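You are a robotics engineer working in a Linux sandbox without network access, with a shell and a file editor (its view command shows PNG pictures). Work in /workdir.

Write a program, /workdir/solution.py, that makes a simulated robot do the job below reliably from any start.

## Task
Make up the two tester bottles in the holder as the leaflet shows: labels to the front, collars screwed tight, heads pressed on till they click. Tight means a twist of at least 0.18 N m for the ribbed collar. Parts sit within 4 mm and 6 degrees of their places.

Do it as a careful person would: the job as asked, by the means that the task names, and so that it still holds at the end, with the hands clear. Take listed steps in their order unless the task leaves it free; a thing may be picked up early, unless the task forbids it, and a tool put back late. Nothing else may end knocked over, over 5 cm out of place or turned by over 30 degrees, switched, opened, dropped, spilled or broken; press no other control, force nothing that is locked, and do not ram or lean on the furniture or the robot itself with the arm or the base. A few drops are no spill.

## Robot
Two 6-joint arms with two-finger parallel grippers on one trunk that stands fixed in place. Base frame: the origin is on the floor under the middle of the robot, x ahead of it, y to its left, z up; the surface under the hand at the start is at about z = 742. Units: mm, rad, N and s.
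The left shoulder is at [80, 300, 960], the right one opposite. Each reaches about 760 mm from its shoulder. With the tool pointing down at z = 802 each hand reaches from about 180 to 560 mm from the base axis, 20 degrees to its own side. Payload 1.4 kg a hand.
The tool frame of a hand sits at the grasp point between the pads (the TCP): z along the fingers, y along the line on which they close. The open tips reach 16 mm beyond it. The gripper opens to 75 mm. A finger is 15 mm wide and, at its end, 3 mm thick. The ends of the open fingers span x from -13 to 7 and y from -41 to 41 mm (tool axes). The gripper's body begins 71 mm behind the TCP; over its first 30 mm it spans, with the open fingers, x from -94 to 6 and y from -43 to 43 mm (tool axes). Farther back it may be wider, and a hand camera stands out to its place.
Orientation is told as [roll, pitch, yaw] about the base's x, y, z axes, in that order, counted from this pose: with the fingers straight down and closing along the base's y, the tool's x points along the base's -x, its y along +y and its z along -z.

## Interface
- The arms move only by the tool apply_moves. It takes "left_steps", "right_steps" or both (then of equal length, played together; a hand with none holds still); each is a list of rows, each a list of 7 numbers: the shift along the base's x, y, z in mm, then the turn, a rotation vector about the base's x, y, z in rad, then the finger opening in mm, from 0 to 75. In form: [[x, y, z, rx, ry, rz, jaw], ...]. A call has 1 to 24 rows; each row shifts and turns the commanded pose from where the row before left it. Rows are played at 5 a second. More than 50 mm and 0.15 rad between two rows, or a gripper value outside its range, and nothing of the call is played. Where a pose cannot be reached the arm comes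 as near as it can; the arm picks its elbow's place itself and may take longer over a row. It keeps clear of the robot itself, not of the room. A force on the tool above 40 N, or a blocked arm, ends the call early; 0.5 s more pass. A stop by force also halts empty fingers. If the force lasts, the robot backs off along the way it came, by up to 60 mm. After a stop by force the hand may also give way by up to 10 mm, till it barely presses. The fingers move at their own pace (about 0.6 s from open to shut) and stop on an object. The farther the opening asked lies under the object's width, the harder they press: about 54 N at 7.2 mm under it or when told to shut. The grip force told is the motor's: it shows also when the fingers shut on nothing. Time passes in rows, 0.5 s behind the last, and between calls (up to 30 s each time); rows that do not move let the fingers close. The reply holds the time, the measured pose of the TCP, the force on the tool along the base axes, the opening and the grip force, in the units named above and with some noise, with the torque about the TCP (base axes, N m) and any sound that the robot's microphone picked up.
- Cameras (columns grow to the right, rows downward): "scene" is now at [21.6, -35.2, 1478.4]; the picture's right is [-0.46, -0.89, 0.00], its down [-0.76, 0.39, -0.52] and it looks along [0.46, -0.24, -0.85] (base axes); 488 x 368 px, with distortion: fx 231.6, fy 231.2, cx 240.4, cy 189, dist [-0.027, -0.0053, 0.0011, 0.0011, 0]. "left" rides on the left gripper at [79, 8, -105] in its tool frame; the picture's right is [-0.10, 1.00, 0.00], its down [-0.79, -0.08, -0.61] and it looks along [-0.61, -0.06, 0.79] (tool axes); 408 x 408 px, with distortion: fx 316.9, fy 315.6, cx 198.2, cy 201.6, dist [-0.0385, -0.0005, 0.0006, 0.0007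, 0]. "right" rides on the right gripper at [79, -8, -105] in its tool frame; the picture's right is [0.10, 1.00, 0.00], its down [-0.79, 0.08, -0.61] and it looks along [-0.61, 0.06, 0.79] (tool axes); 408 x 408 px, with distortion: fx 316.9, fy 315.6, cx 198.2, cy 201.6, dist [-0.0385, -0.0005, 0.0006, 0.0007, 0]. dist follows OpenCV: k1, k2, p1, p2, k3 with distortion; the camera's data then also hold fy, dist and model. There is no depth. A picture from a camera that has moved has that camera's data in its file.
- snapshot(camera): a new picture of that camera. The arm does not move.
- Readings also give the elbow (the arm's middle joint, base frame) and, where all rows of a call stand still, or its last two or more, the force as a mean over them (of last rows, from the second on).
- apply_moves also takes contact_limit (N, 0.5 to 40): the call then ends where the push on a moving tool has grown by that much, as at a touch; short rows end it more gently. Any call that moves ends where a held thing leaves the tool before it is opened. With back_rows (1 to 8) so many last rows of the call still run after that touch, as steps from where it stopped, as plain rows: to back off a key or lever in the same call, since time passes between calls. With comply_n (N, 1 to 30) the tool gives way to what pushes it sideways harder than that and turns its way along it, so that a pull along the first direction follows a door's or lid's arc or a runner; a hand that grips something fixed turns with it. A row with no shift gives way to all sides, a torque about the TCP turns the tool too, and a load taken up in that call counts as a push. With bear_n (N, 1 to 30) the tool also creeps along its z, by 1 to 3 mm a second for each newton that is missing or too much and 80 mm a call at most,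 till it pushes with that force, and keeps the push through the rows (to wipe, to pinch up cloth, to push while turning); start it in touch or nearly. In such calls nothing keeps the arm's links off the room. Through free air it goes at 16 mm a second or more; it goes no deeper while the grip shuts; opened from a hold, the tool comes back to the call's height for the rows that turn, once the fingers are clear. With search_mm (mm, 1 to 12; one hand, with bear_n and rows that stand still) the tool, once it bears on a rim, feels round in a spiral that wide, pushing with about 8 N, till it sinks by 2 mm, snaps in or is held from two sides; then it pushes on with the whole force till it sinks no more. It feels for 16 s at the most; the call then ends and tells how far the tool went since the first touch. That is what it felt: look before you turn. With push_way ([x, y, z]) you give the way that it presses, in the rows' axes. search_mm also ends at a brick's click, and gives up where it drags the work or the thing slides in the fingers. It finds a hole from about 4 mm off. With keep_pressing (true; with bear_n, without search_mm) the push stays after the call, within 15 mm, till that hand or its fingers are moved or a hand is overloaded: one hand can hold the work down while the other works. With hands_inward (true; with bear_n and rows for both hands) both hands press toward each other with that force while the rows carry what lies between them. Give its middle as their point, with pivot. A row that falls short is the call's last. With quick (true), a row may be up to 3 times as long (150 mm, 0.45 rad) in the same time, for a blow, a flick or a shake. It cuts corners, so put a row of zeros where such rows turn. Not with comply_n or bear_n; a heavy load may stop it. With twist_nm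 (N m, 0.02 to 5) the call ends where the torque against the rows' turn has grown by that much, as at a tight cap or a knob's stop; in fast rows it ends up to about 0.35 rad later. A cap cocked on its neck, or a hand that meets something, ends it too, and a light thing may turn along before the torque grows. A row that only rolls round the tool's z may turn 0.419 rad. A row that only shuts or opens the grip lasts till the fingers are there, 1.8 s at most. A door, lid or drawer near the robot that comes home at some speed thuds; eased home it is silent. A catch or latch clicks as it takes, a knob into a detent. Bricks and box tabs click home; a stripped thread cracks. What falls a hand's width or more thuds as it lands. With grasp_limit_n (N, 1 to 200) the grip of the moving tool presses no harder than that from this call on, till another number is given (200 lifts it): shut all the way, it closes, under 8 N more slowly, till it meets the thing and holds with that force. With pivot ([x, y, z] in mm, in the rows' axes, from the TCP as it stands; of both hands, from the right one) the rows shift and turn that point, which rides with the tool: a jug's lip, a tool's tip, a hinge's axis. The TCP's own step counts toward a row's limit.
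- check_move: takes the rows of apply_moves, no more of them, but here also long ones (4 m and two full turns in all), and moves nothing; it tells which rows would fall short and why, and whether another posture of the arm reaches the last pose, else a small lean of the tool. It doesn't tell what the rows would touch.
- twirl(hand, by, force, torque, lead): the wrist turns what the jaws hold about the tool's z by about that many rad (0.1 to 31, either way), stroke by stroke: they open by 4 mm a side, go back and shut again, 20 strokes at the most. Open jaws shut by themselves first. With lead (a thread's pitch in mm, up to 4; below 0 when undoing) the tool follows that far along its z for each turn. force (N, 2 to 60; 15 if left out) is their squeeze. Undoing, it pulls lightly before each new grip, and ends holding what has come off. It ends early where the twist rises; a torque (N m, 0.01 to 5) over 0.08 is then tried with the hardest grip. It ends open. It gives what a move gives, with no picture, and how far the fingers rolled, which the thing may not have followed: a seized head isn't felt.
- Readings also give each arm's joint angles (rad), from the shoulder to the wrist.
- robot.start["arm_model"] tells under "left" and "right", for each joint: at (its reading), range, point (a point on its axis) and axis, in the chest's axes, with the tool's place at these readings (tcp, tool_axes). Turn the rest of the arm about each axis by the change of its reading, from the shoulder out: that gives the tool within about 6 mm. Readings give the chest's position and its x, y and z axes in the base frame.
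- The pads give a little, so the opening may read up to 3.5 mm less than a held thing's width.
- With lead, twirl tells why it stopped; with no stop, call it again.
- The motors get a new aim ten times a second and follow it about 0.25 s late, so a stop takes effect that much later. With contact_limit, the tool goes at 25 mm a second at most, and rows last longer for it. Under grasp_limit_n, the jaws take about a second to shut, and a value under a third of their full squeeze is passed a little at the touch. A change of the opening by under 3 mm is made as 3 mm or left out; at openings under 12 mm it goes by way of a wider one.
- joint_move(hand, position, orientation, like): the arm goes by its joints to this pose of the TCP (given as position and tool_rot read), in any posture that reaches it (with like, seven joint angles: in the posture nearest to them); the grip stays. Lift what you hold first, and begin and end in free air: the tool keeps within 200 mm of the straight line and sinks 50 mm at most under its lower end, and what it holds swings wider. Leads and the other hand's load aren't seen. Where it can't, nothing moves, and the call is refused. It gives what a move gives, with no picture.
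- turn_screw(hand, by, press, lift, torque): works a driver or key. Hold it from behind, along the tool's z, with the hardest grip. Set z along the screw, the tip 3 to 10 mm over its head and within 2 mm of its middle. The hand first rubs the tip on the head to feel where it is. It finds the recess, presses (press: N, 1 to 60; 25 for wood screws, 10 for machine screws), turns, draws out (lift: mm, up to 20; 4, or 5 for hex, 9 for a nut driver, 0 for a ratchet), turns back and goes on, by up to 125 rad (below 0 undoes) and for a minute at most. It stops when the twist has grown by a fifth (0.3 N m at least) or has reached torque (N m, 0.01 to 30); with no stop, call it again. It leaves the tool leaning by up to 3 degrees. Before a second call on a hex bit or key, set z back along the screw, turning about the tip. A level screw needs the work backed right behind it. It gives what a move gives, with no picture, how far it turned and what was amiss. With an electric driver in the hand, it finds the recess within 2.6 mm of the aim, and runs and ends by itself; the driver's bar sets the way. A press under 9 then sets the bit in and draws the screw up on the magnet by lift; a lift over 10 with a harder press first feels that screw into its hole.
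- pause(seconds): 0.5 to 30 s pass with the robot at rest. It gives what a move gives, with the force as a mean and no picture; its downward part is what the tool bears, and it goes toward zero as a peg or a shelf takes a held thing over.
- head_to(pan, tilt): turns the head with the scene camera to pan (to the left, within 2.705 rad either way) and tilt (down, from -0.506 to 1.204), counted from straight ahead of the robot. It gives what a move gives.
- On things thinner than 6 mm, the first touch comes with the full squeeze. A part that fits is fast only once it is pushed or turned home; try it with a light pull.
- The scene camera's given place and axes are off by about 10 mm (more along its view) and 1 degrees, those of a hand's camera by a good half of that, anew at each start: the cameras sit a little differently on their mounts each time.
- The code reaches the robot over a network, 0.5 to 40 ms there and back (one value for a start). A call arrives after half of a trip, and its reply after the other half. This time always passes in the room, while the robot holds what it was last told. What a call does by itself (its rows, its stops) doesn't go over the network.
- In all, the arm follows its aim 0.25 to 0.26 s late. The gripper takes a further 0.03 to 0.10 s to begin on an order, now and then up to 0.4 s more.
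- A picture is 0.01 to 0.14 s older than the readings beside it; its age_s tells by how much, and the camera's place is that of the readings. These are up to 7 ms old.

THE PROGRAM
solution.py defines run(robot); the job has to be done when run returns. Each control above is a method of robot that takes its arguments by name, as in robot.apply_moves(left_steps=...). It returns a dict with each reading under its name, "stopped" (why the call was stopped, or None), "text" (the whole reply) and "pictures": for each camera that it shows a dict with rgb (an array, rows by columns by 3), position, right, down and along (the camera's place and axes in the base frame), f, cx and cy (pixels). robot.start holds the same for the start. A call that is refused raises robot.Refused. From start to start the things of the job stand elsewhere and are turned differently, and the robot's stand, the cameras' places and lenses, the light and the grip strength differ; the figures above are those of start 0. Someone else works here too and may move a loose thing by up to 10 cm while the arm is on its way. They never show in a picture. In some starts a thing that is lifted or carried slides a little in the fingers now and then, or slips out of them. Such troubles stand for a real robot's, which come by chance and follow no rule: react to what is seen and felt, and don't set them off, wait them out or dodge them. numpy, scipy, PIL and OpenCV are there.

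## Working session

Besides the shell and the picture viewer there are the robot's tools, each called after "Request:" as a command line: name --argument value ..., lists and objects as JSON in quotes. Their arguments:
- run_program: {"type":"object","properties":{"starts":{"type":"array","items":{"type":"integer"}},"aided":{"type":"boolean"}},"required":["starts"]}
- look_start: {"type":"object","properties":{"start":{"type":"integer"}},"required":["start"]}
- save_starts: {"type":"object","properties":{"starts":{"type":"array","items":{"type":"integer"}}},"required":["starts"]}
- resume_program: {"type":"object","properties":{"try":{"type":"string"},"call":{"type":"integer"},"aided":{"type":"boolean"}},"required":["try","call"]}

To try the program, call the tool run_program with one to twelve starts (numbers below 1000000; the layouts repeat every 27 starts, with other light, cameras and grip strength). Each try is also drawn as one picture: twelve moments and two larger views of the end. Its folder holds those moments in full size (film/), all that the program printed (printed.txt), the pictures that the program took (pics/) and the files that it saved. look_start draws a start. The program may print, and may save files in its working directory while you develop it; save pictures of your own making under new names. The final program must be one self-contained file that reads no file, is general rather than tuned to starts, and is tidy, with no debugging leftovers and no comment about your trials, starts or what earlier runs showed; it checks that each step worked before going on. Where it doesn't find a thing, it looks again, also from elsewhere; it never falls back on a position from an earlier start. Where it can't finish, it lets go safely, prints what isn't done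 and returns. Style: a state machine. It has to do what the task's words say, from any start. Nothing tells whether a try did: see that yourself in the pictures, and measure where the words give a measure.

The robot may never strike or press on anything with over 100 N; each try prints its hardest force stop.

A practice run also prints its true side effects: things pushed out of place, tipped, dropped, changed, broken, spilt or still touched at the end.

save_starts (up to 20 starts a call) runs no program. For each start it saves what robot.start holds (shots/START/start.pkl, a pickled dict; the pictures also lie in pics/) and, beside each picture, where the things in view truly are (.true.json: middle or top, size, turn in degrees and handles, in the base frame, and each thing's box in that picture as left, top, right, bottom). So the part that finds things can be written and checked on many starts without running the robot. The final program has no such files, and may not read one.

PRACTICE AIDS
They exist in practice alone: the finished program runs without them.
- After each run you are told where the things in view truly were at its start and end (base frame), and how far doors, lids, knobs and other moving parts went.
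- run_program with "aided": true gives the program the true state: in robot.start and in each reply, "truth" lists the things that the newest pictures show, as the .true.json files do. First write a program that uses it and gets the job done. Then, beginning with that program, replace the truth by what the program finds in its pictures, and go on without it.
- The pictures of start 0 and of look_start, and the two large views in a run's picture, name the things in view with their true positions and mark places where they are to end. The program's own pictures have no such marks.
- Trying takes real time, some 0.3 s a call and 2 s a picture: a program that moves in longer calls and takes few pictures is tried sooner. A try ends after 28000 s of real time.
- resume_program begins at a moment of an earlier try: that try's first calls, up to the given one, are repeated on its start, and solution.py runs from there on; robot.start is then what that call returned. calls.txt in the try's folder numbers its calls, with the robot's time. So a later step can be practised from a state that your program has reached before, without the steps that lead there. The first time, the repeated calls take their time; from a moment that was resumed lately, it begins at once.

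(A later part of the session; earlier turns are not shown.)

```bash
cd /workdir && cat src/d_world.py src/e_finder.py
```

```text
# --------------------------------------------------------------------------------------- world

BENCH_FRONT, BENCH_MIDDLE = 170.0, 450 * X
COLOURS = ("green", "pink")


class Thing:
    """Something on the bench. Its pose counts from the hand that holds it, or else from the room."""

    def __init__(self, world, name, shape):
        self.world, self.name, self.shape = world, name, shape
        self.slot = world.allot(np.zeros(6))
        self.nominal, self.hand, self.known = np.eye(4), None, False

    @property
    def local(self):
        return self.nominal @ from_twist(self.world.state[self.slot])

    @property
    def pose(self):
        return self.hand.pose @ self.local if self.hand else self.local

    def bodies(self):
        return [(self.shape, self.pose)]

    def jacobian(self):
        result = self.hand.jacobian() if self.hand else np.zeros((6, len(self.world.state)))
        result[:, self.slot] = adjoint(self.pose)
        return result


class Arm:
    """An arm's readings and the errors that lie between them and its true pose."""
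    PLAY = np.array([0.08, 0.08, 0.1, 0.14, 0.14, 0.2]) * DEG
    SAG_PER_NM = np.array([0, 0.02, 0.02, 0.33, 0.8, 0]) * DEG

    def __init__(self, world, name, start):
        self.world, self.name, self.side = world, name, 1 if name == "left" else -1
        self.zeros = world.allot(np.array([1, 1, 1, 2.5, 2.5, 2.5]) * DEG)
        self.sag = world.allot(np.array([0, 0.05, 0.08, 0.3, 0.5, 0]) * DEG)
        self.play = world.allot(self.PLAY)
        self.footing = world.allot(spread((0.4, 0.8, 0.4), 8))
        self.mount = world.allot(spread(0.35, (4, 4, 7)))
        self.foot = shift(SHOULDER_AXIS * [1, self.side, 1])
        self.joints = None
        self.take_readings(start)
        self.read_mount = inverse(self.read_pose) @ Picture(name, start["pictures"][name]).read_pose

    def take_readings(self, reply):
        axes = Rotation.from_euler("xyz", reply[self.name + "_tool_rot"]).as_matrix()
        self.gap = reply[self.name + "_finger_gap"]
        self.move_to(pose(axes, reply[self.name + "_position"]) @ POINTING_DOWN)

    def move_to(self, read_pose):
        joints = joints_for(self.side, read_pose)
        if self.joints is not None:
            travel = np.abs(joints - self.joints)
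            self.world.fade(self.play, self.PLAY, np.exp(-(travel + 0.3 * travel.max()) / 0.15 - 0.004))
        self.read_pose, self.joints = read_pose, joints

    def joint_errors(self, joints):
        state = self.world.state
        return state[self.zeros] + state[self.play] + (self.SAG_PER_NM + state[self.sag]) * gravity_torques(self.side, joints)

    def stand(self):
        return self.foot @ from_twist(self.world.state[self.footing]) @ inverse(self.foot)

    def frames(self, joints):
        """True frames of the links and the tool at these joint readings."""
        stand = self.stand()
        return [stand @ frame for frame in link_frames(self.side, joints + self.joint_errors(joints))]

    def solve(self, tool):
        """Joint readings at which the tool truly has this pose."""
        joints = joints_for(self.side, inverse(self.stand()) @ tool)
        return joints - self.joint_errors(joints - self.world.state[self.zeros])

    @property
    def pose(self):
        return self.frames(self.joints)[-1]

    def bearing(self, point):
        x, y, _ = point - origin(self.foot)
        return np.arctan2(y, x)

    @property
    def camera_mount(self):
        return self.read_mount @ from_twist(self.world.state[self.mount])

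    def bodies(self):
        """The fingers, whose outline the arm's own camera is set by."""
        tool = self.pose
        return [(shape, tool @ shift(side * self.gap / 2 * Y)) for side, shape in FINGERS.items()]

    def bulk(self):
        frames = self.frames(self.joints)
        return self.bodies() + [(PALM, frames[-1]), (HAND_CAMERA, frames[-1]), *zip(LINKS, frames[1:])]

    def joint_twists(self):
        frames = self.frames(self.joints)
        axes = (-self.side * Z, Y, Y, Y, -self.side * X, -self.side * Z)
        return np.column_stack([adjoint(frame)[:, :3] @ axis for frame, axis in zip(frames[:5] + frames[4:5], axes)])

    def jacobian(self):
        by_joint = self.joint_twists()
        result = np.zeros((6, len(self.world.state)))
        result[:, self.zeros] = result[:, self.play] = by_joint
        result[:, self.sag] = by_joint * gravity_torques(self.side, self.joints)
        result[:, self.footing] = adjoint(self.foot)
        return result


@dataclass
class Match:
    """How many edge points of a thing were due in a picture, and what share of them was there."""
    due: int = 0
    share: float = 0.0

    @property
    def sure(self):
        return self.due >= 30 and self.share >= 0.72

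    @property
    def good(self):
        return self.due >= 10 and self.share >= 0.55

    @property
    def bad(self):
        return self.due >= 10 and self.share < 0.4


class World:
    """Kalman filter over the errors of arms and cameras and the poses of the things."""

    def __init__(self, start):
        self.state, self.covariance = np.zeros(0), np.zeros((0, 0))
        self.random = np.random.default_rng(0)
        self.arms = {name: Arm(self, name, start) for name in ("left", "right")}
        self.head_mount = self.allot(spread(0.9, (7, 7, 12)))
        self.things = []
        self.table = self.add("table", TABLE)
        self.holder = self.add("holder", HOLDER)
        self.bottle_board = self.add("bottle board", BOTTLE_BOARD)
        self.pump_board = self.add("pump board", PUMP_BOARD)
        self.floor_heights = {self.holder: PLATE_TOP, self.bottle_board: BOARD_TOP, self.pump_board: BOARD_TOP}
        self.bottles = [self.add(colour + " bottle", bottle_shape(colour)) for colour in COLOURS]
        self.rings = [self.add(colour + " ring", ring_shape(colour)) for colour in COLOURS]
        self.pumps, self.collars, self.heads = ([self.add(name, shape) for _ in COLOURS] for name, shape in
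                                                (("pump", PUMP), ("collar", COLLAR), ("head", HEAD)))
        self.put(self.table, shift(742 * Z), spread(0, (0, 0, 8)))

    def allot(self, deviations):
        first = len(self.state)
        self.state = np.pad(self.state, (0, len(deviations)))
        self.covariance = np.diag(np.concatenate([np.diag(self.covariance), deviations ** 2]))
        return slice(first, len(self.state))

    def add(self, name, shape):
        self.things.append(Thing(self, name, shape))
        return self.things[-1]

    def other(self, arm):
        return self.arms["right" if arm.side > 0 else "left"]

    def stack_on(self, base):
        """A base with the parts that stand in line with it."""
        return [thing for thing in self.things if thing.known and not thing.hand
                and np.linalg.norm((origin(thing.pose) - origin(base.pose))[:2]) < 15]

    def remember(self):
        return self.state.copy(), self.covariance.copy(), [(t.nominal, t.hand, t.known) for t in self.things]

    def recall(self, memory):
        self.state, self.covariance = memory[0].copy(), memory[1].copy()
        for thing, kept in zip(self.things, memory[2]):
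            thing.nominal, thing.hand, thing.known = kept

    def fade(self, slot, deviations, kept):
        self.state[slot] *= kept
        self.covariance[slot] *= kept[:, None]
        self.covariance[:, slot] *= kept
        self.covariance[slot, slot] += np.diag(deviations ** 2 * (1 - kept ** 2))

    def loosen(self, thing, deviations, frame=None):
        """Admits that a thing may have moved by so much, along and about the axes of a frame."""
        into = np.eye(6) if frame is None else adjoint(inverse(thing.pose) @ frame)
        self.covariance[thing.slot, thing.slot] += into * deviations ** 2 @ into.T

    def jostle(self, things, deviations, frame):
        """Admits that some things may have moved together."""
        into = np.zeros((len(self.state), 6))
        for thing in things:
            into[thing.slot] = adjoint(inverse(thing.pose) @ frame)
        self.covariance = self.covariance + into * deviations ** 2 @ into.T

    def put(self, thing, at, deviations, beside=None, hand=None, frame=None):
        """Takes a thing to be at a pose, known that well from another thing or arm, or from the room."""
        follows = beside.jacobian() if beside else np.zeros((6, len(self.state)))
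        change = np.eye(len(self.state))
        change[thing.slot] = adjoint(inverse(at)) @ (follows - hand.jacobian() if hand else follows)
        self.covariance = change @ self.covariance @ change.T
        self.state[thing.slot] = 0
        thing.nominal, thing.hand, thing.known = inverse(hand.pose) @ at if hand else at, hand, True
        self.loosen(thing, deviations, frame)

    def lose(self, thing):
        """Takes a thing to be missing; its pose only tells where to begin the search."""
        self.put(thing, thing.pose, spread(0, 0))
        thing.known = False

    def on_bench(self, spots):
        """Whether spots lie on the clear part of the bench, between the robot and the leaflet."""
        behind = (spots - origin(self.holder.pose)[:2]) @ self.holder.pose[:2, 0] * self.holder.known
        return (spots[..., 0] > BENCH_FRONT) & (behind < BACKDROP.corners[:, 0].min() - 20)

    @staticmethod
    def edge_of(fixture, points):
        """How far points lie outside a fixture's nearest side, and which way that side faces."""
        sides = fixture.shape.box[[0, 1, 3, 4]] @ inverse(fixture.pose)
        beyond = points @ sides[:, :3].T + sides[:, 3]
        return beyond.max(-1), sides[beyond.argmax(-1), :3]

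    def riders(self, fixture):
        """The parts that stand on a fixture or hang in it."""
        return [thing for thing in self.things if fixture.known and fixture in self.floor_heights and thing.known
                and len(thing.shape.balls) and not thing.hand and self.edge_of(fixture, origin(thing.pose))[0] < 0]

    def stands_loose(self, thing):
        """Whether a thing rests on the table or on a board, and not in a seat or a hand."""
        return not thing.hand and carry(thing.pose, thing.shape.corners)[:, 2].min() < origin(self.table.pose)[2] + BOARD_TOP + 2

    def resting(self, shape, attitudes, spots, headings):
        """Poses of a shape that lies in these attitudes with its middle over these spots: on the table,
        on a fixture, or propped on a fixture's edge."""
        ground = np.column_stack([spots, np.full(len(spots), origin(self.table.pose)[2])])
        poses = shift(ground) @ turn(Z, headings) @ attitudes
        radius = shape.corners[:, 1].max()
        for fixture, height in self.floor_heights.items():
            if fixture.known and len(shape.balls):
                beyond, outward = self.edge_of(fixture, ground)
                propped = (0 < beyond) & (beyond < radius) & (tilt(poses) < 0.1) & shape.round
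                slope = propped * np.arctan(height / (0.9 * radius + np.abs(beyond)))
                rise = np.where(beyond <= 0, height, radius * np.sin(slope))
                poses = stepped(poses, np.hstack([np.cross(Z, outward) * slope[:, None], np.outer(rise, Z)]))
        return poses

    def set_down(self, thing, at, mm):
        """Takes a thing to rest about there; only upright and away from the fixtures' edges it is surely level."""
        length = np.ptp(thing.shape.corners, axis=0).max()
        propped = length < 60 and any(fixture.known and -7 < self.edge_of(fixture, origin(at))[0] < 25 for fixture in self.floor_heights)
        sway, rise = (min(10, 500 / length), 3) if propped or tilt(at) > 0.02 else (0.1, 0.15)
        self.put(thing, at, spread((sway, sway, 20), (mm, mm, rise)), self.table, frame=shift(carry(at, thing.shape.middle)))

    def relative(self, thing, other, frame):
        return adjoint(inverse(frame)) @ (thing.jacobian() - other.jacobian())

    def doubt(self, thing, other, frame):
        """Standard deviations of a thing's pose against another, as a twist in a frame."""
        rows = self.relative(thing, other, frame)
        return np.sqrt(np.maximum(np.diag(rows @ self.covariance @ rows.T), 0))

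    def tie(self, thing, other, at, deviations, frame=None):
        """Uses the knowledge that another thing keeps this one so near to a pose."""
        frame = at if frame is None else frame
        rows = self.relative(thing, other, frame)
        error = to_twist(inverse(frame) @ at @ inverse(thing.pose) @ frame)
        gain = self.covariance @ rows.T @ np.linalg.inv(rows @ self.covariance @ rows.T + np.diag(deviations ** 2))
        self.state = self.state + gain @ error
        self.covariance = self.covariance - gain @ rows @ self.covariance

    def camera_pose(self, picture):
        if picture.camera in self.arms:
            return self.arms[picture.camera].pose @ self.arms[picture.camera].camera_mount
        return picture.read_pose @ from_twist(self.state[self.head_mount])

    def camera_jacobian(self, picture):
        arm = self.arms.get(picture.camera)
        result = arm.jacobian() if arm else np.zeros((6, len(self.state)))
        result[:, arm.mount if arm else self.head_mount] = adjoint(self.camera_pose(picture))
        return result

    def scenery(self, without=()):
        bodies = [(thing.shape, thing.pose) for thing in self.things if thing.known and thing not in without]
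        return bodies + [(BACKDROP, self.holder.pose)] * self.holder.known

    def in_sight(self, camera, without=()):
        """All bodies that may show in a camera's pictures."""
        return self.scenery(without) + [body for arm in self.arms.values() for body in arm.bulk()
                                        if arm.name != camera or body[0] is not HAND_CAMERA]

    def outline(self, picture, subjects):
        """The subjects' outline, the subject of each of its points, and how the state moves the points."""
        bodies = [(index, body) for index, subject in enumerate(subjects) for body in subject.bodies()]
        outline = Outline(picture, self.camera_pose(picture), [body for _, body in bodies], self.in_sight(picture.camera),
                          [carry(arm.pose, (-15, 0, -18)) for arm in self.arms.values() if arm not in subjects])
        subject_of = np.array([index for index, _ in bodies])[outline.owner]
        camera = self.camera_jacobian(picture)
        motion = np.zeros((len(outline), 2, len(self.state)))
        for index, subject in enumerate(subjects):
            motion[subject_of == index] = outline.by_twist[subject_of == index] @ (subject.jacobian() - camera)
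        return outline, subject_of, motion

    def seek(self, picture, subjects):
        """Moves the state, within its doubt, to where the subjects roughly match the picture."""
        outline, subject_of, motion = self.outline(picture, subjects)
        share = np.minimum(1, 90 / np.bincount(subject_of, minlength=1).clip(1))[subject_of]
        rows = np.flatnonzero(self.random.random(len(outline)) < share)
        if len(rows) < 8:
            return
        values, vectors = np.linalg.eigh(self.covariance)
        root = vectors * np.sqrt(np.maximum(values, 0))
        moves, sizes, ways = np.linalg.svd(motion[rows].reshape(2 * len(rows), -1) @ root, full_matrices=False)
        moves, ways = (moves * sizes)[:, :12], ways[:12]
        pixels = np.percentile(np.abs(moves), 95, axis=0)
        if pixels[0] < 1:
            return
        trials = self.random.normal(size=(1200, 12)) * 1.3 * (pixels > 0.5)
        for _ in range(7):
            trials[0] = trials.mean(0)
            width = np.max(trials.std(0) * pixels)
            placed = outline.pixel[rows] + (trials @ moves.T).reshape(len(trials), -1, 2)
            scores = outline.rough_match(rows, placed, np.clip(width / 3, 0.8, 5)).sum(1) - 0.5 * np.sum(trials ** 2, 1)
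            best = trials[np.argsort(-scores)[:16]]
            if width < 1:
                break
            scatter = 0.45 * best.std(0) + 0.15 * trials.std(0)
            trials = best[self.random.integers(16, size=400) ** 2 // 16] + self.random.normal(size=(400, 12)) * scatter
        self.state = self.state + root @ (best[:4].mean(0) @ ways)

    def refine(self, picture, subjects, prior, width):
        """One robust step of the iterated update. Gives the pictures's information and the matches."""
        outline, subject_of, motion = self.outline(picture, subjects)
        size = len(self.state)
        if not len(outline):
            return np.zeros((size, size)), [Match() for _ in subjects]
        offsets, merits = outline.crossings(width)
        member = subject_of[:, None] == np.arange(len(subjects))
        swelling = member * outline.outward[:, None]
        rows = np.hstack([np.einsum("ni,nij->nj", outline.normal, motion), swelling])
        covariance = np.pad(self.covariance, (0, len(subjects)))
        covariance[size:, size:] = np.eye(len(subjects)) * 0.2 ** 2
        variance = (0.25 ** 2 + (0.15 * picture.focal[0] / outline.reach) ** 2) * (2 + member.sum(0) / 25)[subject_of]
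        change = np.pad(self.state - prior, (0, len(subjects)))
        offsets = offsets + (rows @ change)[:, None]
        each = np.arange(len(outline))
        for tolerance in np.geomspace(width / 2, 0.6, 5):
            misses = offsets - (rows @ change)[:, None]
            slack = np.hypot(tolerance, 0.25 * picture.focal[0] / outline.reach)
            votes = merits / (1 + (misses / slack[:, None]) ** 2 / 2) ** 2
            pick = votes.argmax(1)
            weighted = rows.T * (votes[each, pick] / variance)
            information = weighted @ rows
            change = covariance @ np.linalg.solve(np.eye(len(change)) + information @ covariance,
                                                  weighted @ offsets[each, pick])
        self.state = prior + change[:size]
        found = np.minimum(votes[each, pick] / 0.4, 1)
        own = information[size:, size:] + np.linalg.inv(covariance[size:, size:])
        information = information[:size, :size] - information[:size, size:] @ np.linalg.solve(own, information[size:, :size])
        return information, [Match(int(m.sum()), float(found[m].sum() / max(m.sum(), 1))) for m in member.T]

    def observe(self, picture, subjects, seek=True):
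        """Updates the filter from a picture of things or own fingers, leaving out those that don't match."""
        prior, matches = self.state, {}
        while subjects:
            if seek:
                self.seek(picture, subjects)
            for width in (5, 3, 3) if seek else (7, 5, 3, 3):
                information, found = self.refine(picture, subjects, prior, width)
            matches.update(zip(subjects, found))
            doubtful = [s for s in subjects if matches[s].due and not matches[s].good]
            if not doubtful:
                updated = self.covariance @ np.linalg.inv(np.eye(len(prior)) + information @ self.covariance)
                self.covariance = (updated + updated.T) / 2
                break
            self.state = prior
            subjects = [s for s in subjects if matches[s].good]
        return matches


# -------------------------------------------------------------------------------------- finding

@functools.cache
def surface(shape):
    """Points on the outside of a shape, with their normals and paints."""
    random, found = np.random.default_rng(0), []
    for way in unit(random.normal(size=(24, 3))):
        eye = shape.middle + 1000 * way
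        rays = unit(random.uniform(shape.corners.min(0), shape.corners.max(0), (120, 3)) - eye)
        depth, paint, normal, _ = cast([(shape, np.eye(4))], eye, rays)
        met = np.isfinite(depth)
        found.append(np.column_stack([eye + rays[met] * depth[met, None], normal[met], paint[met]]))
    rows = random.permutation(np.vstack(found))[:300]
    return rows[:, :3], rows[:, 3:6], rows[:, 6].astype(int)


def misfit(tone, paint, normal):
    return np.sum(((tone - lit(paint, normal)) / PAINT_SPREAD[paint]) ** 2, -1)


class Finder:
    """Finds things where a picture's colours are not explained by what is known so far."""
    STRIDE = 3

    def __init__(self, world, picture):
        self.world, self.picture = world, picture
        self.depth = self.tone = self.rival = None

    def explain(self):
        """Works out for each pixel the depth of what is known, and the misfit that a new thing has to beat."""
        picture, camera = self.picture, self.world.camera_pose(self.picture)
        grid = np.stack(np.meshgrid(*(np.arange(1.0, size, self.STRIDE) for size in picture.size)), -1)
        rays = picture.rays(grid.reshape(-1, 2)) @ camera[:3, :3].T
        depth, paint, normal, _ = cast(self.world.in_sight(picture.camera), origin(camera), rays)
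        depth = np.minimum(depth, 1e4)
        ahead = np.all(np.abs((origin(camera) + rays * depth[:, None])[:, :2] - (430, 0)) < (230, 500), 1)
        known = ahead & (paint != PAINT["other"])
        offsets = sample(picture.tone, grid).reshape(-1, 3) - lit(paint, normal)
        self.tone = picture.tone - np.median(offsets[known] if known.any() else offsets, 0)

        def full(values):
            return cv2.resize(values.reshape(*grid.shape[:2], -1).astype(np.float32), tuple(picture.size),
                              interpolation=cv2.INTER_NEAREST)

        as_known = np.sum(((self.tone - full(lit(paint, normal))) / full(PAINT_SPREAD[paint])) ** 2, -1)
        as_any = np.min([misfit(self.tone, each, 0.7 * Z) for name, each in PAINT.items() if name != "other"], 0)
        self.depth, self.rival = full(depth), np.minimum(np.minimum(as_known, as_any + 6), 12)

    def scores(self, shape, poses):
        """For each pose, how far a shape's paints show inside its outline and not around it; 1 at best."""
        points, normals, paints = surface(shape)
        camera = self.world.camera_pose(self.picture)
        sight, normals = carry(poses, points) - origin(camera), normals @ np.swapaxes(poses[:, :3, :3], 1, 2)
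        pixels, reach = self.picture.project(sight @ camera[:3, :3]), np.linalg.norm(sight, axis=-1)

        def evidence(at, paint, normal, distance):
            column, row = np.moveaxis(np.clip(at.round(), 0, self.picture.size - 1).astype(int), -1, 0)
            shown = self.picture.shows(at, 0) & (distance < self.depth[row, column] + 15)
            return shown * np.tanh((self.rival[row, column] - misfit(self.tone[row, column], paint, normal)) / 3)

        facing = np.maximum(-np.sum(sight * normals, -1), 0) / np.sqrt(np.bincount(paints))[paints]
        inside = np.sum(facing * evidence(pixels, paints, normals, reach), 1) / facing.sum(1)
        ways = compass(16)[:, :2]
        outermost = np.take_along_axis(pixels, (pixels @ ways.T).argmax(1)[..., None], 1)
        outermost = np.hstack([outermost, (outermost + np.roll(outermost, 1, 1)) / 2])
        around = outermost + np.vstack([ways, ways]) * (2 + 6 * self.picture.focal[0] / reach.mean(1))[:, None, None]
        return inside - np.maximum(evidence(around, shape.paint, 0.7 * Z, 0), 0).mean(1)

    def guesses(self, shape, near, radius):
        """The likeliest resting poses of a shape, by a particle search over place and heading."""
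        random, camera = self.world.random, self.world.camera_pose(self.picture)
        row, column = np.nonzero(self.rival - misfit(self.tone, shape.paint, 0.7 * Z) > 2)
        rays = self.picture.rays(np.column_stack([column, row]).astype(float)) @ camera[:3, :3].T
        attitude = random.integers(-1, len(shape.attitudes), len(rays)).clip(0)
        headings = random.uniform(0, 2 * np.pi, len(rays))
        key, middle = np.moveaxis(carry(turn(Z, headings) @ shape.attitudes[attitude],
                                        [shape.solids[0].corners.mean(0), shape.middle]), 1, 0)
        drop = origin(self.world.table.pose)[2] + BOARD_TOP / 2 + key[:, 2] - origin(camera)[2]
        spots = (origin(camera) + rays * (drop / np.minimum(rays[:, 2], -0.01))[:, None] + middle - key)[:, :2]

        def allowed(places):
            return (np.linalg.norm(places - near[:2], axis=1) < radius) & self.world.on_bench(places)

        inside = np.flatnonzero(allowed(spots))
        if not len(inside):
            return []
        size = np.ptp(shape.corners, axis=0)[:2].min()
        _, cell, crowd = np.unique((spots[inside] / size).round(), axis=0, return_inverse=True, return_counts=True)
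        chance = 1 / np.sqrt(crowd[cell.ravel()])
        drawn = random.choice(inside, 700 + 300 * len(shape.attitudes), p=chance / chance.sum())
        trials, attitude = np.column_stack([spots, headings])[drawn], attitude[drawn]
        for scatter, kept in ((0.15, 30), (0.15, 16), (0.08, 10), (0.04, 8), (0.02, 6)):
            trials = trials + random.normal(size=trials.shape) * scatter * (size, size, 2.5)
            poses = self.world.resting(shape, shape.attitudes[attitude], trials[:, :2], trials[:, 2])
            scores, best = self.scores(shape, poses) - ~allowed(trials[:, :2]), []
            left = np.where(scores > scores.max() - 0.1 - 3 * scatter, scores, -np.inf)
            while len(best) < kept and np.isfinite(left.max()):
                best.append(left.argmax())
                spins = shape.round and abs(shape.attitudes[attitude[best[-1]], 2, 2]) > 0.9
                alike = ((np.abs(wrap(trials[:, 2] - trials[best[-1], 2])) < 0.6) | spins) & (attitude == attitude[best[-1]])
                left[alike & (np.linalg.norm(trials[:, :2] - trials[best[-1], :2], axis=1) < 0.7 * size)] = -np.inf
            trials, attitude = np.repeat(trials[best], 40, 0), np.repeat(attitude[best], 40, 0)
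        return [poses[index] for index in best if scores[index] > 0.15]

    def find(self, thing, near, radius):
        """Looks for a thing within a radius of a point, and enters it in the world if its edges match.
        What stood on it goes along."""
        world, results = self.world, []
        before = world.remember()
        riders = {rider: inverse(thing.pose) @ rider.pose for rider in world.riders(thing)}
        for each in (thing, *riders):
            each.known = False
        self.explain()
        for guess in self.guesses(thing.shape, near, radius):
            world.set_down(thing, guess, 30)
            for rider, place in riders.items():
                world.put(rider, guess @ place, spread((0.2, 0.2, 2), (1, 1, 0.3)), thing)
            match = world.observe(self.picture, [thing], seek=False)[thing]
            score = self.scores(thing.shape, thing.pose[None])[0] - 0.08 * (tilt(guess) > 45 * DEG)
            if match.share + score > 1.05 if self.picture.camera == "scene" else match.sure and score > 0.4:
                results.append((match.share + score, world.remember()))
            world.recall(before)
        world.recall(max(results, key=lambda result: result[0])[1] if results else before)
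        return bool(results)
```

```bash
cd /workdir && cat src/f_planner.py src/g_hands.py src/h_eyes.py
```

```text
# ------------------------------------------------------------------------------------- planning

WIDE_OPEN = 75.0


class Trouble(Exception):
    """Something did not go as planned; the job takes stock and tries again."""


@dataclass
class Hold:
    """How a kind of part is gripped: at what height and width, how hard, and where on the pads.
    The spare hold serves to stand it up when it has toppled."""
    height: float
    width: float
    force: float
    pad: tuple
    azimuths: tuple = tuple(range(0, 360, 10))
    spare: "Hold" = None

    @property
    def opening(self):
        return self.width + 16

    def grips(self, leans):
        """Tool poses in the part's frame, by lean and azimuth."""
        axes = leaning(np.array(self.azimuths) * DEG, np.array(leans)[:, None] * DEG)
        return shift(self.height * Z) @ axes @ shift(-np.array(self.pad))


@dataclass
class Step:
    """One part of the leaflet: its seat in the frame of its base, the heights above the seat at which it
    has to pass something narrow, and the height at which it rests until it is screwed or pressed home."""
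    part: Thing
    hold: Hold
    base: Thing
    seat: np.ndarray
    gates: tuple
    proud: float = 0.0
    placed: bool = False
    done: bool = False
    setbacks: int = 0

    def __str__(self):
        return f"{self.part.name} for the {self.base.name}"

    @property
    def entry(self):
        return self.gates[0]

    @property
    def goal(self):
        return self.base.pose @ self.seat

    @property
    def offset(self):
        return inverse(self.goal) @ self.part.pose

    def is_in(self):
        """Whether the part has passed its first gate."""
        return np.linalg.norm(origin(self.offset)[:2]) < 10 and origin(self.offset)[2] < self.entry

    def sits(self, proud=0.0):
        """Whether the part is at its seat, or at most so far above it."""
        middle = carry(self.offset, self.hold.height * Z) - self.hold.height * Z
        return (np.linalg.norm(middle[:2]) < 4 and -3 < middle[2] < proud + 3 and tilt(self.offset) < 6 * DEG
                and (self.part.shape.round or abs(heading(self.offset)) < 5 * DEG))


@dataclass
class Transfer:
    """An arm and a grip that bring a part to its seat, or else to a stop on the table for a new grip."""
    arm: Arm
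    hold: Hold
    grip: np.ndarray
    stop: np.ndarray = None


def backed_off(tool, mm=45):
    """Where the tool comes from and leaves to: back along the fingers and somewhat up."""
    return shift(mm * unit(0.6 * Z - z_axis(tool))) @ tool


def finger_balls(opening):
    return np.vstack([shape.balls + [0, side * opening / 2, 0, 0] for side, shape in FINGERS.items()])


class Planner:
    JOINT_WEIGHTS = np.array([450, 400, 350, 220, 170, 100])
    HOVER = 12.0

    def __init__(self, world):
        self.world = world

    def obstacles(self, without=()):
        """The bodies to stay well clear of, and the floors that fingertips may come close to."""
        world = self.world
        flat = [(TABLE, world.table), (BOTTLE_BOARD, world.bottle_board), (RACK_BOARD, world.pump_board)]
        walls = world.scenery([*without, *(thing for _, thing in flat)])
        return (walls + [(RACK, world.pump_board.pose)] * world.pump_board.known,
                [(shape, thing.pose) for shape, thing in flat if thing.known])

    @staticmethod
    def gap_to(bodies, centres, radii, limit):
        result = np.full(centres.shape[:-2], float(limit))
        for shape, T in bodies:
            result = np.minimum(result, (shape.distance(carry(inverse(T), centres), radii + limit) - radii).min(-1))
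        return result

    def clearance(self, arm, joints, opening=None, touching=(), alone=False, limit=60):
        """The arm's room at many joint readings: to walls, and to floors and the bodies it is to touch."""
        held = [thing for thing in self.world.things if thing.hand is arm]
        opening = arm.gap if opening is None else opening
        hand = np.vstack([finger_balls(opening)] + [shape.balls + [0, 0, 0, 4] for shape in (PALM, HAND_CAMERA)]
                         + [np.column_stack([carry(thing.local, thing.shape.balls[:, :3]), thing.shape.balls[:, 3]])
                            for thing in held if thing not in touching])
        frames = arm.frames(joints)
        centres = np.concatenate([carry(frames[-1], hand[:, :3])]
                                 + [carry(frame, link.balls[:, :3]) for link, frame in zip(LINKS, frames[1:])], -2)
        radii = np.concatenate([hand[:, 3]] + [link.balls[:, 3] for link in LINKS])
        walls, floors = self.obstacles([*held, *touching])
        walls += [] if alone else self.world.other(arm).bulk()
        floors += [(thing.shape, thing.pose) for thing in touching if thing not in held]
        own_post = self.gap_to([(SHOULDER_POST, arm.foot)], centres[..., :len(hand), :], hand[:, 3], limit)
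        return (np.where(own_post > 0, self.gap_to(walls, centres, radii, limit), own_post),
                self.gap_to(floors, centres, radii, limit))

    @staticmethod
    def strain(arm, tools):
        """How awkward tool poses are for an arm; infinite out of reach."""
        joints = arm.solve(tools)
        room = joint_room(joints)
        cost = 0.15 / np.maximum(room, 0.01) + 0.3 * (joints[..., 4] - np.pi / 2) ** 2 + 0.15 * joints[..., 5] ** 2
        return np.where(room > 0.07, cost, np.inf)

    def handling_cost(self, arm, tools, rise, hold, touching):
        """Cost of gripping or letting go at tool poses, with the ways in and out; infinite where it can't be."""
        cost = self.strain(arm, tools)
        tools = tools[np.isfinite(cost)]
        ways = np.stack([backed_off(tools, 20), backed_off(tools),
                         *(shift(height * Z) @ tools for height in np.linspace(0, rise, 3 + int(rise / 60)))])
        walls, floors = np.min(self.clearance(arm, arm.solve(ways), hold.opening, touching, True, 20), 1)
        shut = finger_balls(hold.width)
        floors = np.minimum(floors, self.gap_to(self.obstacles()[1], carry(tools, shut[:, :3]), shut[:, 3], 20))
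        cramped = np.where((walls > 1.5) & (floors > 0), 8 / np.maximum(walls, 1) + 3 / np.clip(floors, 0.3, 3) - 1, np.inf)
        cost[np.isfinite(cost)] = self.strain(arm, ways).max(0) + cramped
        return cost

    def lift_height(self, part):
        """How far a part has to rise before it can move aside freely."""
        walls, heights = self.obstacles([part])[0], np.arange(15.0, 200, 5)
        steps = np.array([10, 20])[:, None, None] * compass(8) + heights[:, None, None, None] * Z
        room = self.gap_to(walls, carry(shift(steps) @ part.pose, part.shape.balls[:, :3]), part.shape.balls[:, 3], 10)
        return heights[(room > 4).all(1).any(1).argmax()] + 10

    def transfer(self, step):
        """The next grip on a part: the first of the cheapest chain of grips that ends at its seat or, with
        a spare hold, upright on the table. After setbacks, chance has a say."""
        part, arms = step.part, list(self.world.arms.values())
        toppled = tilt(part.pose) > 40 * DEG
        hold = step.hold.spare if toppled and step.hold.spare else step.hold
        leans = np.arange(-165, 181, 15) if toppled else np.arange(0, 61, 10)
        grips = hold.grips(leans)

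        def costs(at, rise, touching=()):
            return np.array([self.handling_cost(arm, at @ grips, rise, hold, [part, *touching]) for arm in arms])

        picks = costs(part.pose, self.lift_height(part)) + (((leans - 30) / 40) ** 2).clip(0, 1)[:, None]
        picks += self.world.random.uniform(0, step.setbacks, picks.shape)
        seats = costs(step.goal, step.entry + self.HOVER, self.world.stack_on(step.base))
        if part.shape.round:
            seats[:] = seats.min(2, keepdims=True)
        if hold is not step.hold:
            seats[:] = np.inf
        stops, onward = [None], seats[None]
        if (picks + seats).min() > 7:
            stops = self.stops(part, toppled)
            lying = (tilt(stops) > 40 * DEG)[:, None, None, None]
            at_stops = np.reshape([costs(stop, 30) for stop in stops], (-1, *seats.shape))
            after = np.where(lying | (hold is step.hold), np.inf, 0)
            for _ in range(3):
                onward = np.minimum(seats, (at_stops + after).min(0, initial=np.inf))
                after = np.minimum(after, 2 + 4 * lying + (at_stops + onward).min((1, 2, 3), keepdims=True))
            stops, onward = [None, *stops], np.concatenate([seats[None], at_stops + after])
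        if not np.isfinite((picks + onward).min()):
            raise Trouble("no grip brings it to its place")
        stop, arm, lean, azimuth = np.unravel_index((picks + onward).argmin(), onward.shape)
        return Transfer(arms[arm], hold, grips[lean, azimuth], stops[stop])

    def stroke(self, step):
        """An arm and a row of grips, clockwise about the seat, with which a part is screwed on."""
        tools, options = shift(origin(step.goal)) @ step.hold.grips(range(10, 61, 10))[:, ::-1], []
        for arm in self.world.arms.values():
            cost = self.handling_cost(arm, tools, step.proud, step.hold, self.world.stack_on(step.base))
            for count in range(4, 13):
                windows = (np.arange(cost.shape[1])[:, None] + np.arange(count)) % cost.shape[1]
                total = cost[:, windows].max(-1) + 30 / count
                lean, first = np.unravel_index(total.argmin(), total.shape)
                options.append((total.min(), arm, tools[lean, windows[first]]))
        cost, arm, tools = min(options, key=lambda option: option[0])
        if not np.isfinite(cost):
            raise Trouble(f"no room to turn the {step.part.name}")
        return arm, tools

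    def free_spots(self, part):
        """Places on the table, in front of the work, with room all around."""
        top = origin(self.world.table.pose)[2]
        spots = np.array([(x, y, top) for x in range(230, 420, 30) for y in range(-360, 361, 30)], float)
        walls, floors = self.obstacles([part])
        need = max(60, 15 + np.ptp(carry(part.shape.attitudes[0], part.shape.corners)[:, :2], axis=0).max() / 2)
        return spots[self.gap_to(walls + floors[1:], spots[:, None] + 4 * Z, np.zeros(1), need) >= need]

    def stops(self, part, lying_too):
        """Poses on the table in which a part can be put down to take a new grip."""
        spots = self.free_spots(part)
        spots = [spots[np.linalg.norm(spots[:, :2] - wish, axis=1).argmin()]
                 for wish in ((280, 0), (340, 240), (340, -240)) if len(spots)]
        usual, *others = part.shape.attitudes
        places = [(spot, usual) for spot in spots]
        places += [(spot, other) for spot in spots[:1] for other in others if lying_too and abs(other[2, 2]) < 0.1]
        return np.reshape([shift(spot) @ turn(Z, np.arange(0, 360, 30) * DEG) @ attitude for spot, attitude in places], (-1, 4, 4))

    def nearest_stop(self, part, hold):
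        """The pose on the table that a held part is most easily put down in."""
        stops = self.stops(part, True)
        cost = self.handling_cost(part.hand, stops @ inverse(part.local), 30, hold, [part]) + 10 * tilt(stops)
        if not np.isfinite(cost).any():
            raise Trouble(f"no room to put the {part.name} down")
        return stops[cost.argmin()]

    def route(self, arm, goal, margin):
        """Joint waypoints to a goal that keep a margin from everything, but for the first and last stretch."""
        ends = np.array([arm.joints, goal])
        at_ends = np.minimum(*self.clearance(arm, ends, limit=margin))

        def distance(a, b):
            return np.linalg.norm((a - b) * self.JOINT_WEIGHTS, axis=-1)

        def free(joints):
            need = np.minimum(margin, (at_ends - 2 + 0.1 * distance(joints[:, None], ends)).min(1))
            return np.minimum(*self.clearance(arm, joints, limit=margin)) >= need

        def passable(a, b):
            return free(np.linspace(a, b, int(distance(a, b) / 12) + 2)).all()

        if passable(*ends):
            return ends
        random, tools = self.world.random, arm.frames(ends)[-1]
        inward = unit((origin(arm.foot) - origin(tools)) * [1, 1, 0])
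        vias = [shift(up * Z + back * inward) @ tools for up in (0, 60, 130, 220) for back in (0, 70, 150) if up or back]
        between = arm.frames(np.linspace(*ends, 60))[-1]
        vias.append(stepped(between, random.normal((0, -0.1, 0, -70, 0, 90), (0.1, 0.2, 0.2, 70, 70, 70), (60, 6))))
        vias = arm.solve(np.vstack(vias))
        vias = vias[joint_room(vias) > 0.05]
        nodes = np.vstack([ends, vias[free(vias)]])
        lengths, checked = distance(nodes[:, None], nodes) + 40, set()
        for _ in range(400):
            before = dijkstra(lengths, indices=1, return_predecessors=True)[1]
            if before[0] < 0:
                break
            chain = [0]
            while chain[-1] != 1:
                chain.append(before[chain[-1]])
            for a, b in zip(chain, chain[1:]):
                if (a, b) not in checked and not passable(nodes[a], nodes[b]):
                    lengths[a, b] = lengths[b, a] = 0
                    break
                checked.add((a, b))
            else:
                return nodes[chain]
        raise Trouble(f"no free way for the {arm.name} arm")

    def viewpoint(self, arm, points, azimuth, distance, margin, dip=35 * DEG, behind=()):
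        """A tool pose whose camera sees the points, looking as nearly as may be from the wished side and distance."""
        ranges, dips, azimuths = (grid.ravel() for grid in np.meshgrid(
            distance * np.array([0.85, 1, 1.2, 1.5, 1.9]), np.arange(5, 66, 12) * DEG, azimuth + np.arange(-120, 121, 15) * DEG))
        cameras = leaning(azimuths, 52 * DEG - dips) @ arm.camera_mount
        eyes = points.mean(0) - ranges[:, None] * z_axis(cameras)
        tools = pose(cameras[:, :3, :3], eyes) @ inverse(arm.camera_mount)
        cost = (self.strain(arm, tools) + 2.5 * np.abs(np.log(ranges / distance))
                + 1.5 * (azimuths - azimuth) ** 2 + 2 * (dips - dip) ** 2)
        able = np.flatnonzero(np.isfinite(cost))
        able = able[np.minimum(*self.clearance(arm, arm.solve(tools[able]), WIDE_OPEN, limit=margin)) >= margin]
        able = able[np.argsort(cost[able])][:40]
        if not len(able):
            return None
        bodies = self.world.scenery(behind) + self.world.other(arm).bulk()
        hidden = [np.mean(cast(bodies, eye, unit(points - eye))[0] < np.linalg.norm(points - eye, axis=1) - 3) for eye in eyes[able]]
        return tools[able[np.argmin(cost[able] + 6 * np.array(hidden))]]

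# --------------------------------------------------------------------------------------- moving

class Hand:
    """Moves one arm and its fingers. Poses are the tool's true ones, as far as the world knows them."""
    ROWS = 24
    PARKED = 50 * DEG
    GIVE_PER_NM = 1 / np.array([80, 80, 80, 10, 10, 10]) + Arm.SAG_PER_NM

    def __init__(self, robot, planner, arm):
        self.robot, self.planner, self.world, self.arm = robot, planner, planner.world, arm
        self.aim, self.opening, self.reply = arm.read_pose, WIDE_OPEN, robot.start

    @property
    def load(self):
        return next((thing for thing in self.world.things if thing.hand is self.arm), None)

    def play(self, aims, **options):
        """Leads the commanded pose through some aims, a row for each."""
        poses = np.array([self.aim, *aims])
        rows = [[*map(float, step[3:]), *map(float, step[:3]), float(self.opening)]
                for step in step_between(poses[:-1], poses[1:])]
        for first in range(0, len(rows), self.ROWS):
            self.reply = self.robot.apply_moves(**{self.arm.name + "_steps": rows[first:first + self.ROWS]}, **options)
            for arm in self.world.arms.values():
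                arm.take_readings(self.reply)
            if self.reply["stopped"] or "short" in self.reply["text"]:
                self.aim = self.arm.read_pose
                raise Trouble(f"the {self.arm.name} arm {self.reply['stopped'] or 'fell short'}")
        self.aim = poses[-1]

    def lag(self):
        """How far the tool stands from its aim: under 3 mm in free air, more where it touches something."""
        return np.linalg.norm(origin(self.aim) - origin(self.arm.read_pose))

    def bearing(self):
        """The force with which the tool presses down."""
        return self.reply[self.arm.name + "_contact_force"][2]

    def follow(self, joints, stride, **options):
        """Moves along a close row of joint readings, by up to stride mm a row and gentler at both ends."""
        joints = np.vstack([joints_for(self.arm.side, self.aim), joints])
        if joint_room(joints).min() < min(0, joint_room(joints[0])):
            raise Trouble(f"the {self.arm.name} arm is at the end of its reach")
        poses = link_frames(self.arm.side, joints)[-1]
        pieces = step_between(poses[:-1], poses[1:])
        lengths = np.maximum(np.linalg.norm(pieces[:, 3:], axis=1), 330 * np.linalg.norm(pieces[:, :3], axis=1))
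        covered = np.concatenate([[0], np.cumsum(lengths)])
        pace = np.ones(int(covered[-1] / stride) + 2)
        pace[[0, -1]] = 0.5
        marks = np.cumsum(pace) / pace.sum() * covered[-1]
        self.play(link_frames(self.arm.side, np.column_stack([np.interp(marks, covered, joint) for joint in joints.T]))[-1], **options)
        if self.lag() < 3:
            self.aim = stepped(self.aim, 0.3 * step_between(self.aim, self.arm.read_pose))

    def move(self, tool, stride=12):
        """Moves straight to a pose."""
        start = self.arm.frames(joints_for(self.arm.side, self.aim))[-1]
        self.follow(self.arm.solve(stepped(start, np.linspace(0, 1, 30)[1:, None] * step_between(start, tool))), stride)

    def settle(self, tool, within):
        """Moves to a pose and works off what the joints' friction leaves over; it stays higher if it bears on something."""
        for _ in range(4):
            self.move(tool, 8)
            if self.bearing() > 7:
                tool = shift(1.5 * Z) @ tool
            elif np.linalg.norm((origin(tool) - origin(self.arm.pose)) * [1, 1, 0.5]) < within:
                break

    def twist(self, tools, stride, torque):
        """Turns what is gripped along a row of poses; tells whether the twist rose to the torque."""
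        try:
            self.follow(self.arm.solve(tools[1:]), stride, twist_nm=torque)
        except Trouble:
            if "torque" not in (self.reply["stopped"] or ""):
                raise
            return True
        return False

    def press(self, tool, newtons):
        """Presses straight down through a pose, harder and harder up to a force; tells whether it clicked.
        The aim leads by what each soft joint gives, so that the tool does not swerve."""
        arm = self.arm
        for push in np.arange(1.0, 30, 1.5):
            sunk = np.clip(origin(tool)[2] - origin(arm.pose)[2], -10, 20)
            torques = push * np.concatenate([np.cross(Z, origin(arm.pose)), -Z]) @ arm.joint_twists() / 1000
            self.follow([arm.solve(shift(-sunk * Z) @ tool) + self.GIVE_PER_NM * torques], 10)
            if any(sound in str(self.reply.get("heard")) for sound in ("snap", "click")):
                return True
            if self.bearing() > newtons:
                break
        return False

    def margin(self):
        """The room to keep on a free way, given how well the hand's place among the things is known."""
        return 15 + 3 * np.linalg.norm(self.world.doubt(self.world.holder, self.arm, self.arm.pose)[3:])

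    def sweep(self, waypoints, stride=40):
        """Moves through free air by the joints, after which the tool stands at its aim."""
        self.follow(np.vstack([np.linspace(a, b, 40)[1:] for a, b in zip(waypoints, waypoints[1:])]), stride)
        lag = self.lag()
        if lag > 3:
            self.aim = self.arm.read_pose
        return lag

    def travel(self, tool):
        """Goes to a pose on a free way."""
        for _ in range(2):
            if self.sweep(self.planner.route(self.arm, self.arm.solve(tool), self.margin()), 28 if self.load else 40) < 6:
                return
        raise Trouble(f"the {self.arm.name} arm is held up")

    def rest_pose(self, azimuth):
        return self.arm.foot @ turn(Z, azimuth) @ shift((270, 0, 80)) @ leaning(0, 15 * DEG)

    def swing(self, outward=PARKED):
        """Draws the hand up and in, then swings it round: safe before anything is known of the bench."""
        side = self.arm.side
        poses = np.array([self.rest_pose(-side * self.arm.joints[0]), self.rest_pose(side * outward)])
        self.sweep([self.arm.joints, *joints_for(side, poses)])

    def park(self):
        home = self.rest_pose(self.arm.side * self.PARKED)
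        if np.linalg.norm(origin(home) - origin(self.arm.pose)) > 60:
            self.travel(home)

    def keep_still(self):
        self.play([self.aim] * 2)

    def open(self, opening):
        if self.opening != opening:
            self.opening = opening
            self.keep_still()

    def shut(self, force):
        self.opening = 0.0
        self.play([self.aim] * 3, grasp_limit_n=force)

# -------------------------------------------------------------------------------------- looking

class Eyes:
    """Takes pictures, keeps the world up to date with them, and searches for what is missing."""

    def __init__(self, robot, planner, hands):
        self.robot, self.planner, self.world, self.hands = robot, planner, planner.world, hands
        self.picture = None

    def snapshot(self, camera):
        self.picture = Picture(camera, self.robot.snapshot(camera=camera)["pictures"][camera])
        arm = self.world.arms.get(camera)
        if arm:
            arm.move_to(self.picture.read_pose @ inverse(arm.read_mount))
        return self.picture

    def look(self, camera):
        """Updates all known things from a new picture and tells how each matched."""
        known = [thing for thing in self.world.things if thing.known and thing is not self.world.table]
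        matches = collections.defaultdict(Match, self.world.observe(self.snapshot(camera), known))
        for bottle in self.world.bottles:
            if matches[bottle].share > 0.4 and self.label_is_behind(bottle):
                self.world.put(bottle, bottle.pose @ turn(Z, np.pi), spread(0, 0), beside=bottle, hand=bottle.hand)
        return matches

    def label_is_behind(self, bottle):
        """Whether the latest picture shows a bottle's label on the side that is taken for its back."""
        picture, camera = self.picture, self.world.camera_pose(self.picture)
        facing = unit(carry(inverse(bottle.pose), origin(camera)) - 80 * Z)[0]
        patch = carry(bottle.pose, [(19.5 * np.sign(facing), y, z) for y in (-10, 0, 10) for z in range(60, 100, 7)])
        sight, pixels = patch - origin(camera), picture.project(carry(inverse(camera), patch))
        depth = cast(self.world.in_sight(picture.camera, [bottle]), origin(camera), unit(sight), shrink=-4)[0]
        shown = picture.shows(pixels) & (depth > np.linalg.norm(sight, axis=1))
        if abs(facing) < 0.3 or shown.sum() < 9:
            return False
        dye = sample(picture.tone, pixels[shown, None])[:, 0, 1] / PAINT_TONE[bottle.shape.paint, 1]
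        return np.mean(dye > 0.55 if facing < 0 else np.abs(dye) < 0.3) > 0.8

    def track(self, thing, camera, slack, frame):
        """Looks at a thing that may have shifted by the slack; tells how it matched."""
        world = self.world
        match = self.look(camera)[thing]
        if match.due >= 10 and match.share < 0.78:
            memory = world.remember()
            world.loosen(thing, slack, frame)
            shifted = world.observe(self.picture, [thing])[thing]
            if shifted.good and shifted.share > match.share + 0.08 and shifted.due > 0.7 * match.due:
                return shifted
            world.recall(memory)
        return match

    def glance(self, camera):
        """Looks, and searches anew for whatever stands loose and does not match any more."""
        matches = self.look(camera)
        for thing, match in matches.items():
            if match.due >= 40 and match.share < 0.5 and self.world.stands_loose(thing):
                self.find(thing, origin(thing.pose), 140)
        return matches

    def heading_holds(self, thing):
        """Tries a thing at all headings in the latest picture, and turns it if clearly more of its edges show at another."""
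        world, trials = self.world, []
        before = world.remember()
        for angle in range(0, 360, 20):
            world.put(thing, thing.pose @ turn(Z, angle * DEG), spread((0, 0, 8), (1, 1, 0)), thing, thing.hand)
            match = world.observe(self.picture, [thing])[thing]
            trials.append((match.due * (match.share - 0.5) + 5 * (angle == 0), angle, world.remember()))
            world.recall(before)
        _, angle, memory = max(trials, key=lambda trial: trial[0])
        world.recall(memory if angle else before)
        return not angle

    def confirm(self, thing, at, frame, beside):
        """Tries whether the latest picture shows a thing at about this pose, and enters it there if so."""
        memory = self.world.remember()
        self.world.put(thing, at, spread((3, 3, 10), (2, 2, 4)), beside, frame=frame)
        match = self.world.observe(self.picture, [thing])[thing]
        if match.due < 30 or match.share < 0.65:
            self.world.recall(memory)
        return thing.known

    def find(self, thing, near, radius):
        """Looks for a thing in the latest picture."""
        return Finder(self.world, self.picture).find(thing, near, radius)

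    def go_and_look(self, arm, points, azimuth=None, distance=280, dip=45 * DEG, behind=()):
        """Brings a hand's camera to see some points; gives the matches, none if there is no such view."""
        hand, points = self.hands[arm], np.atleast_2d(points)
        azimuth = arm.bearing(points.mean(0)) if azimuth is None else azimuth
        tool = self.planner.viewpoint(arm, points, azimuth, distance, hand.margin() + 10, dip, behind)
        if tool is None:
            return collections.defaultdict(Match)
        hand.travel(tool)
        hand.open(WIDE_OPEN)
        return self.look(arm.name)

    def set_camera(self, arm):
        """Finds how a hand's camera sits on its mount from the outline of the fingers."""
        for opening in (35, WIDE_OPEN):
            self.hands[arm].open(opening)
            self.world.observe(self.snapshot(arm.name), [arm])
```

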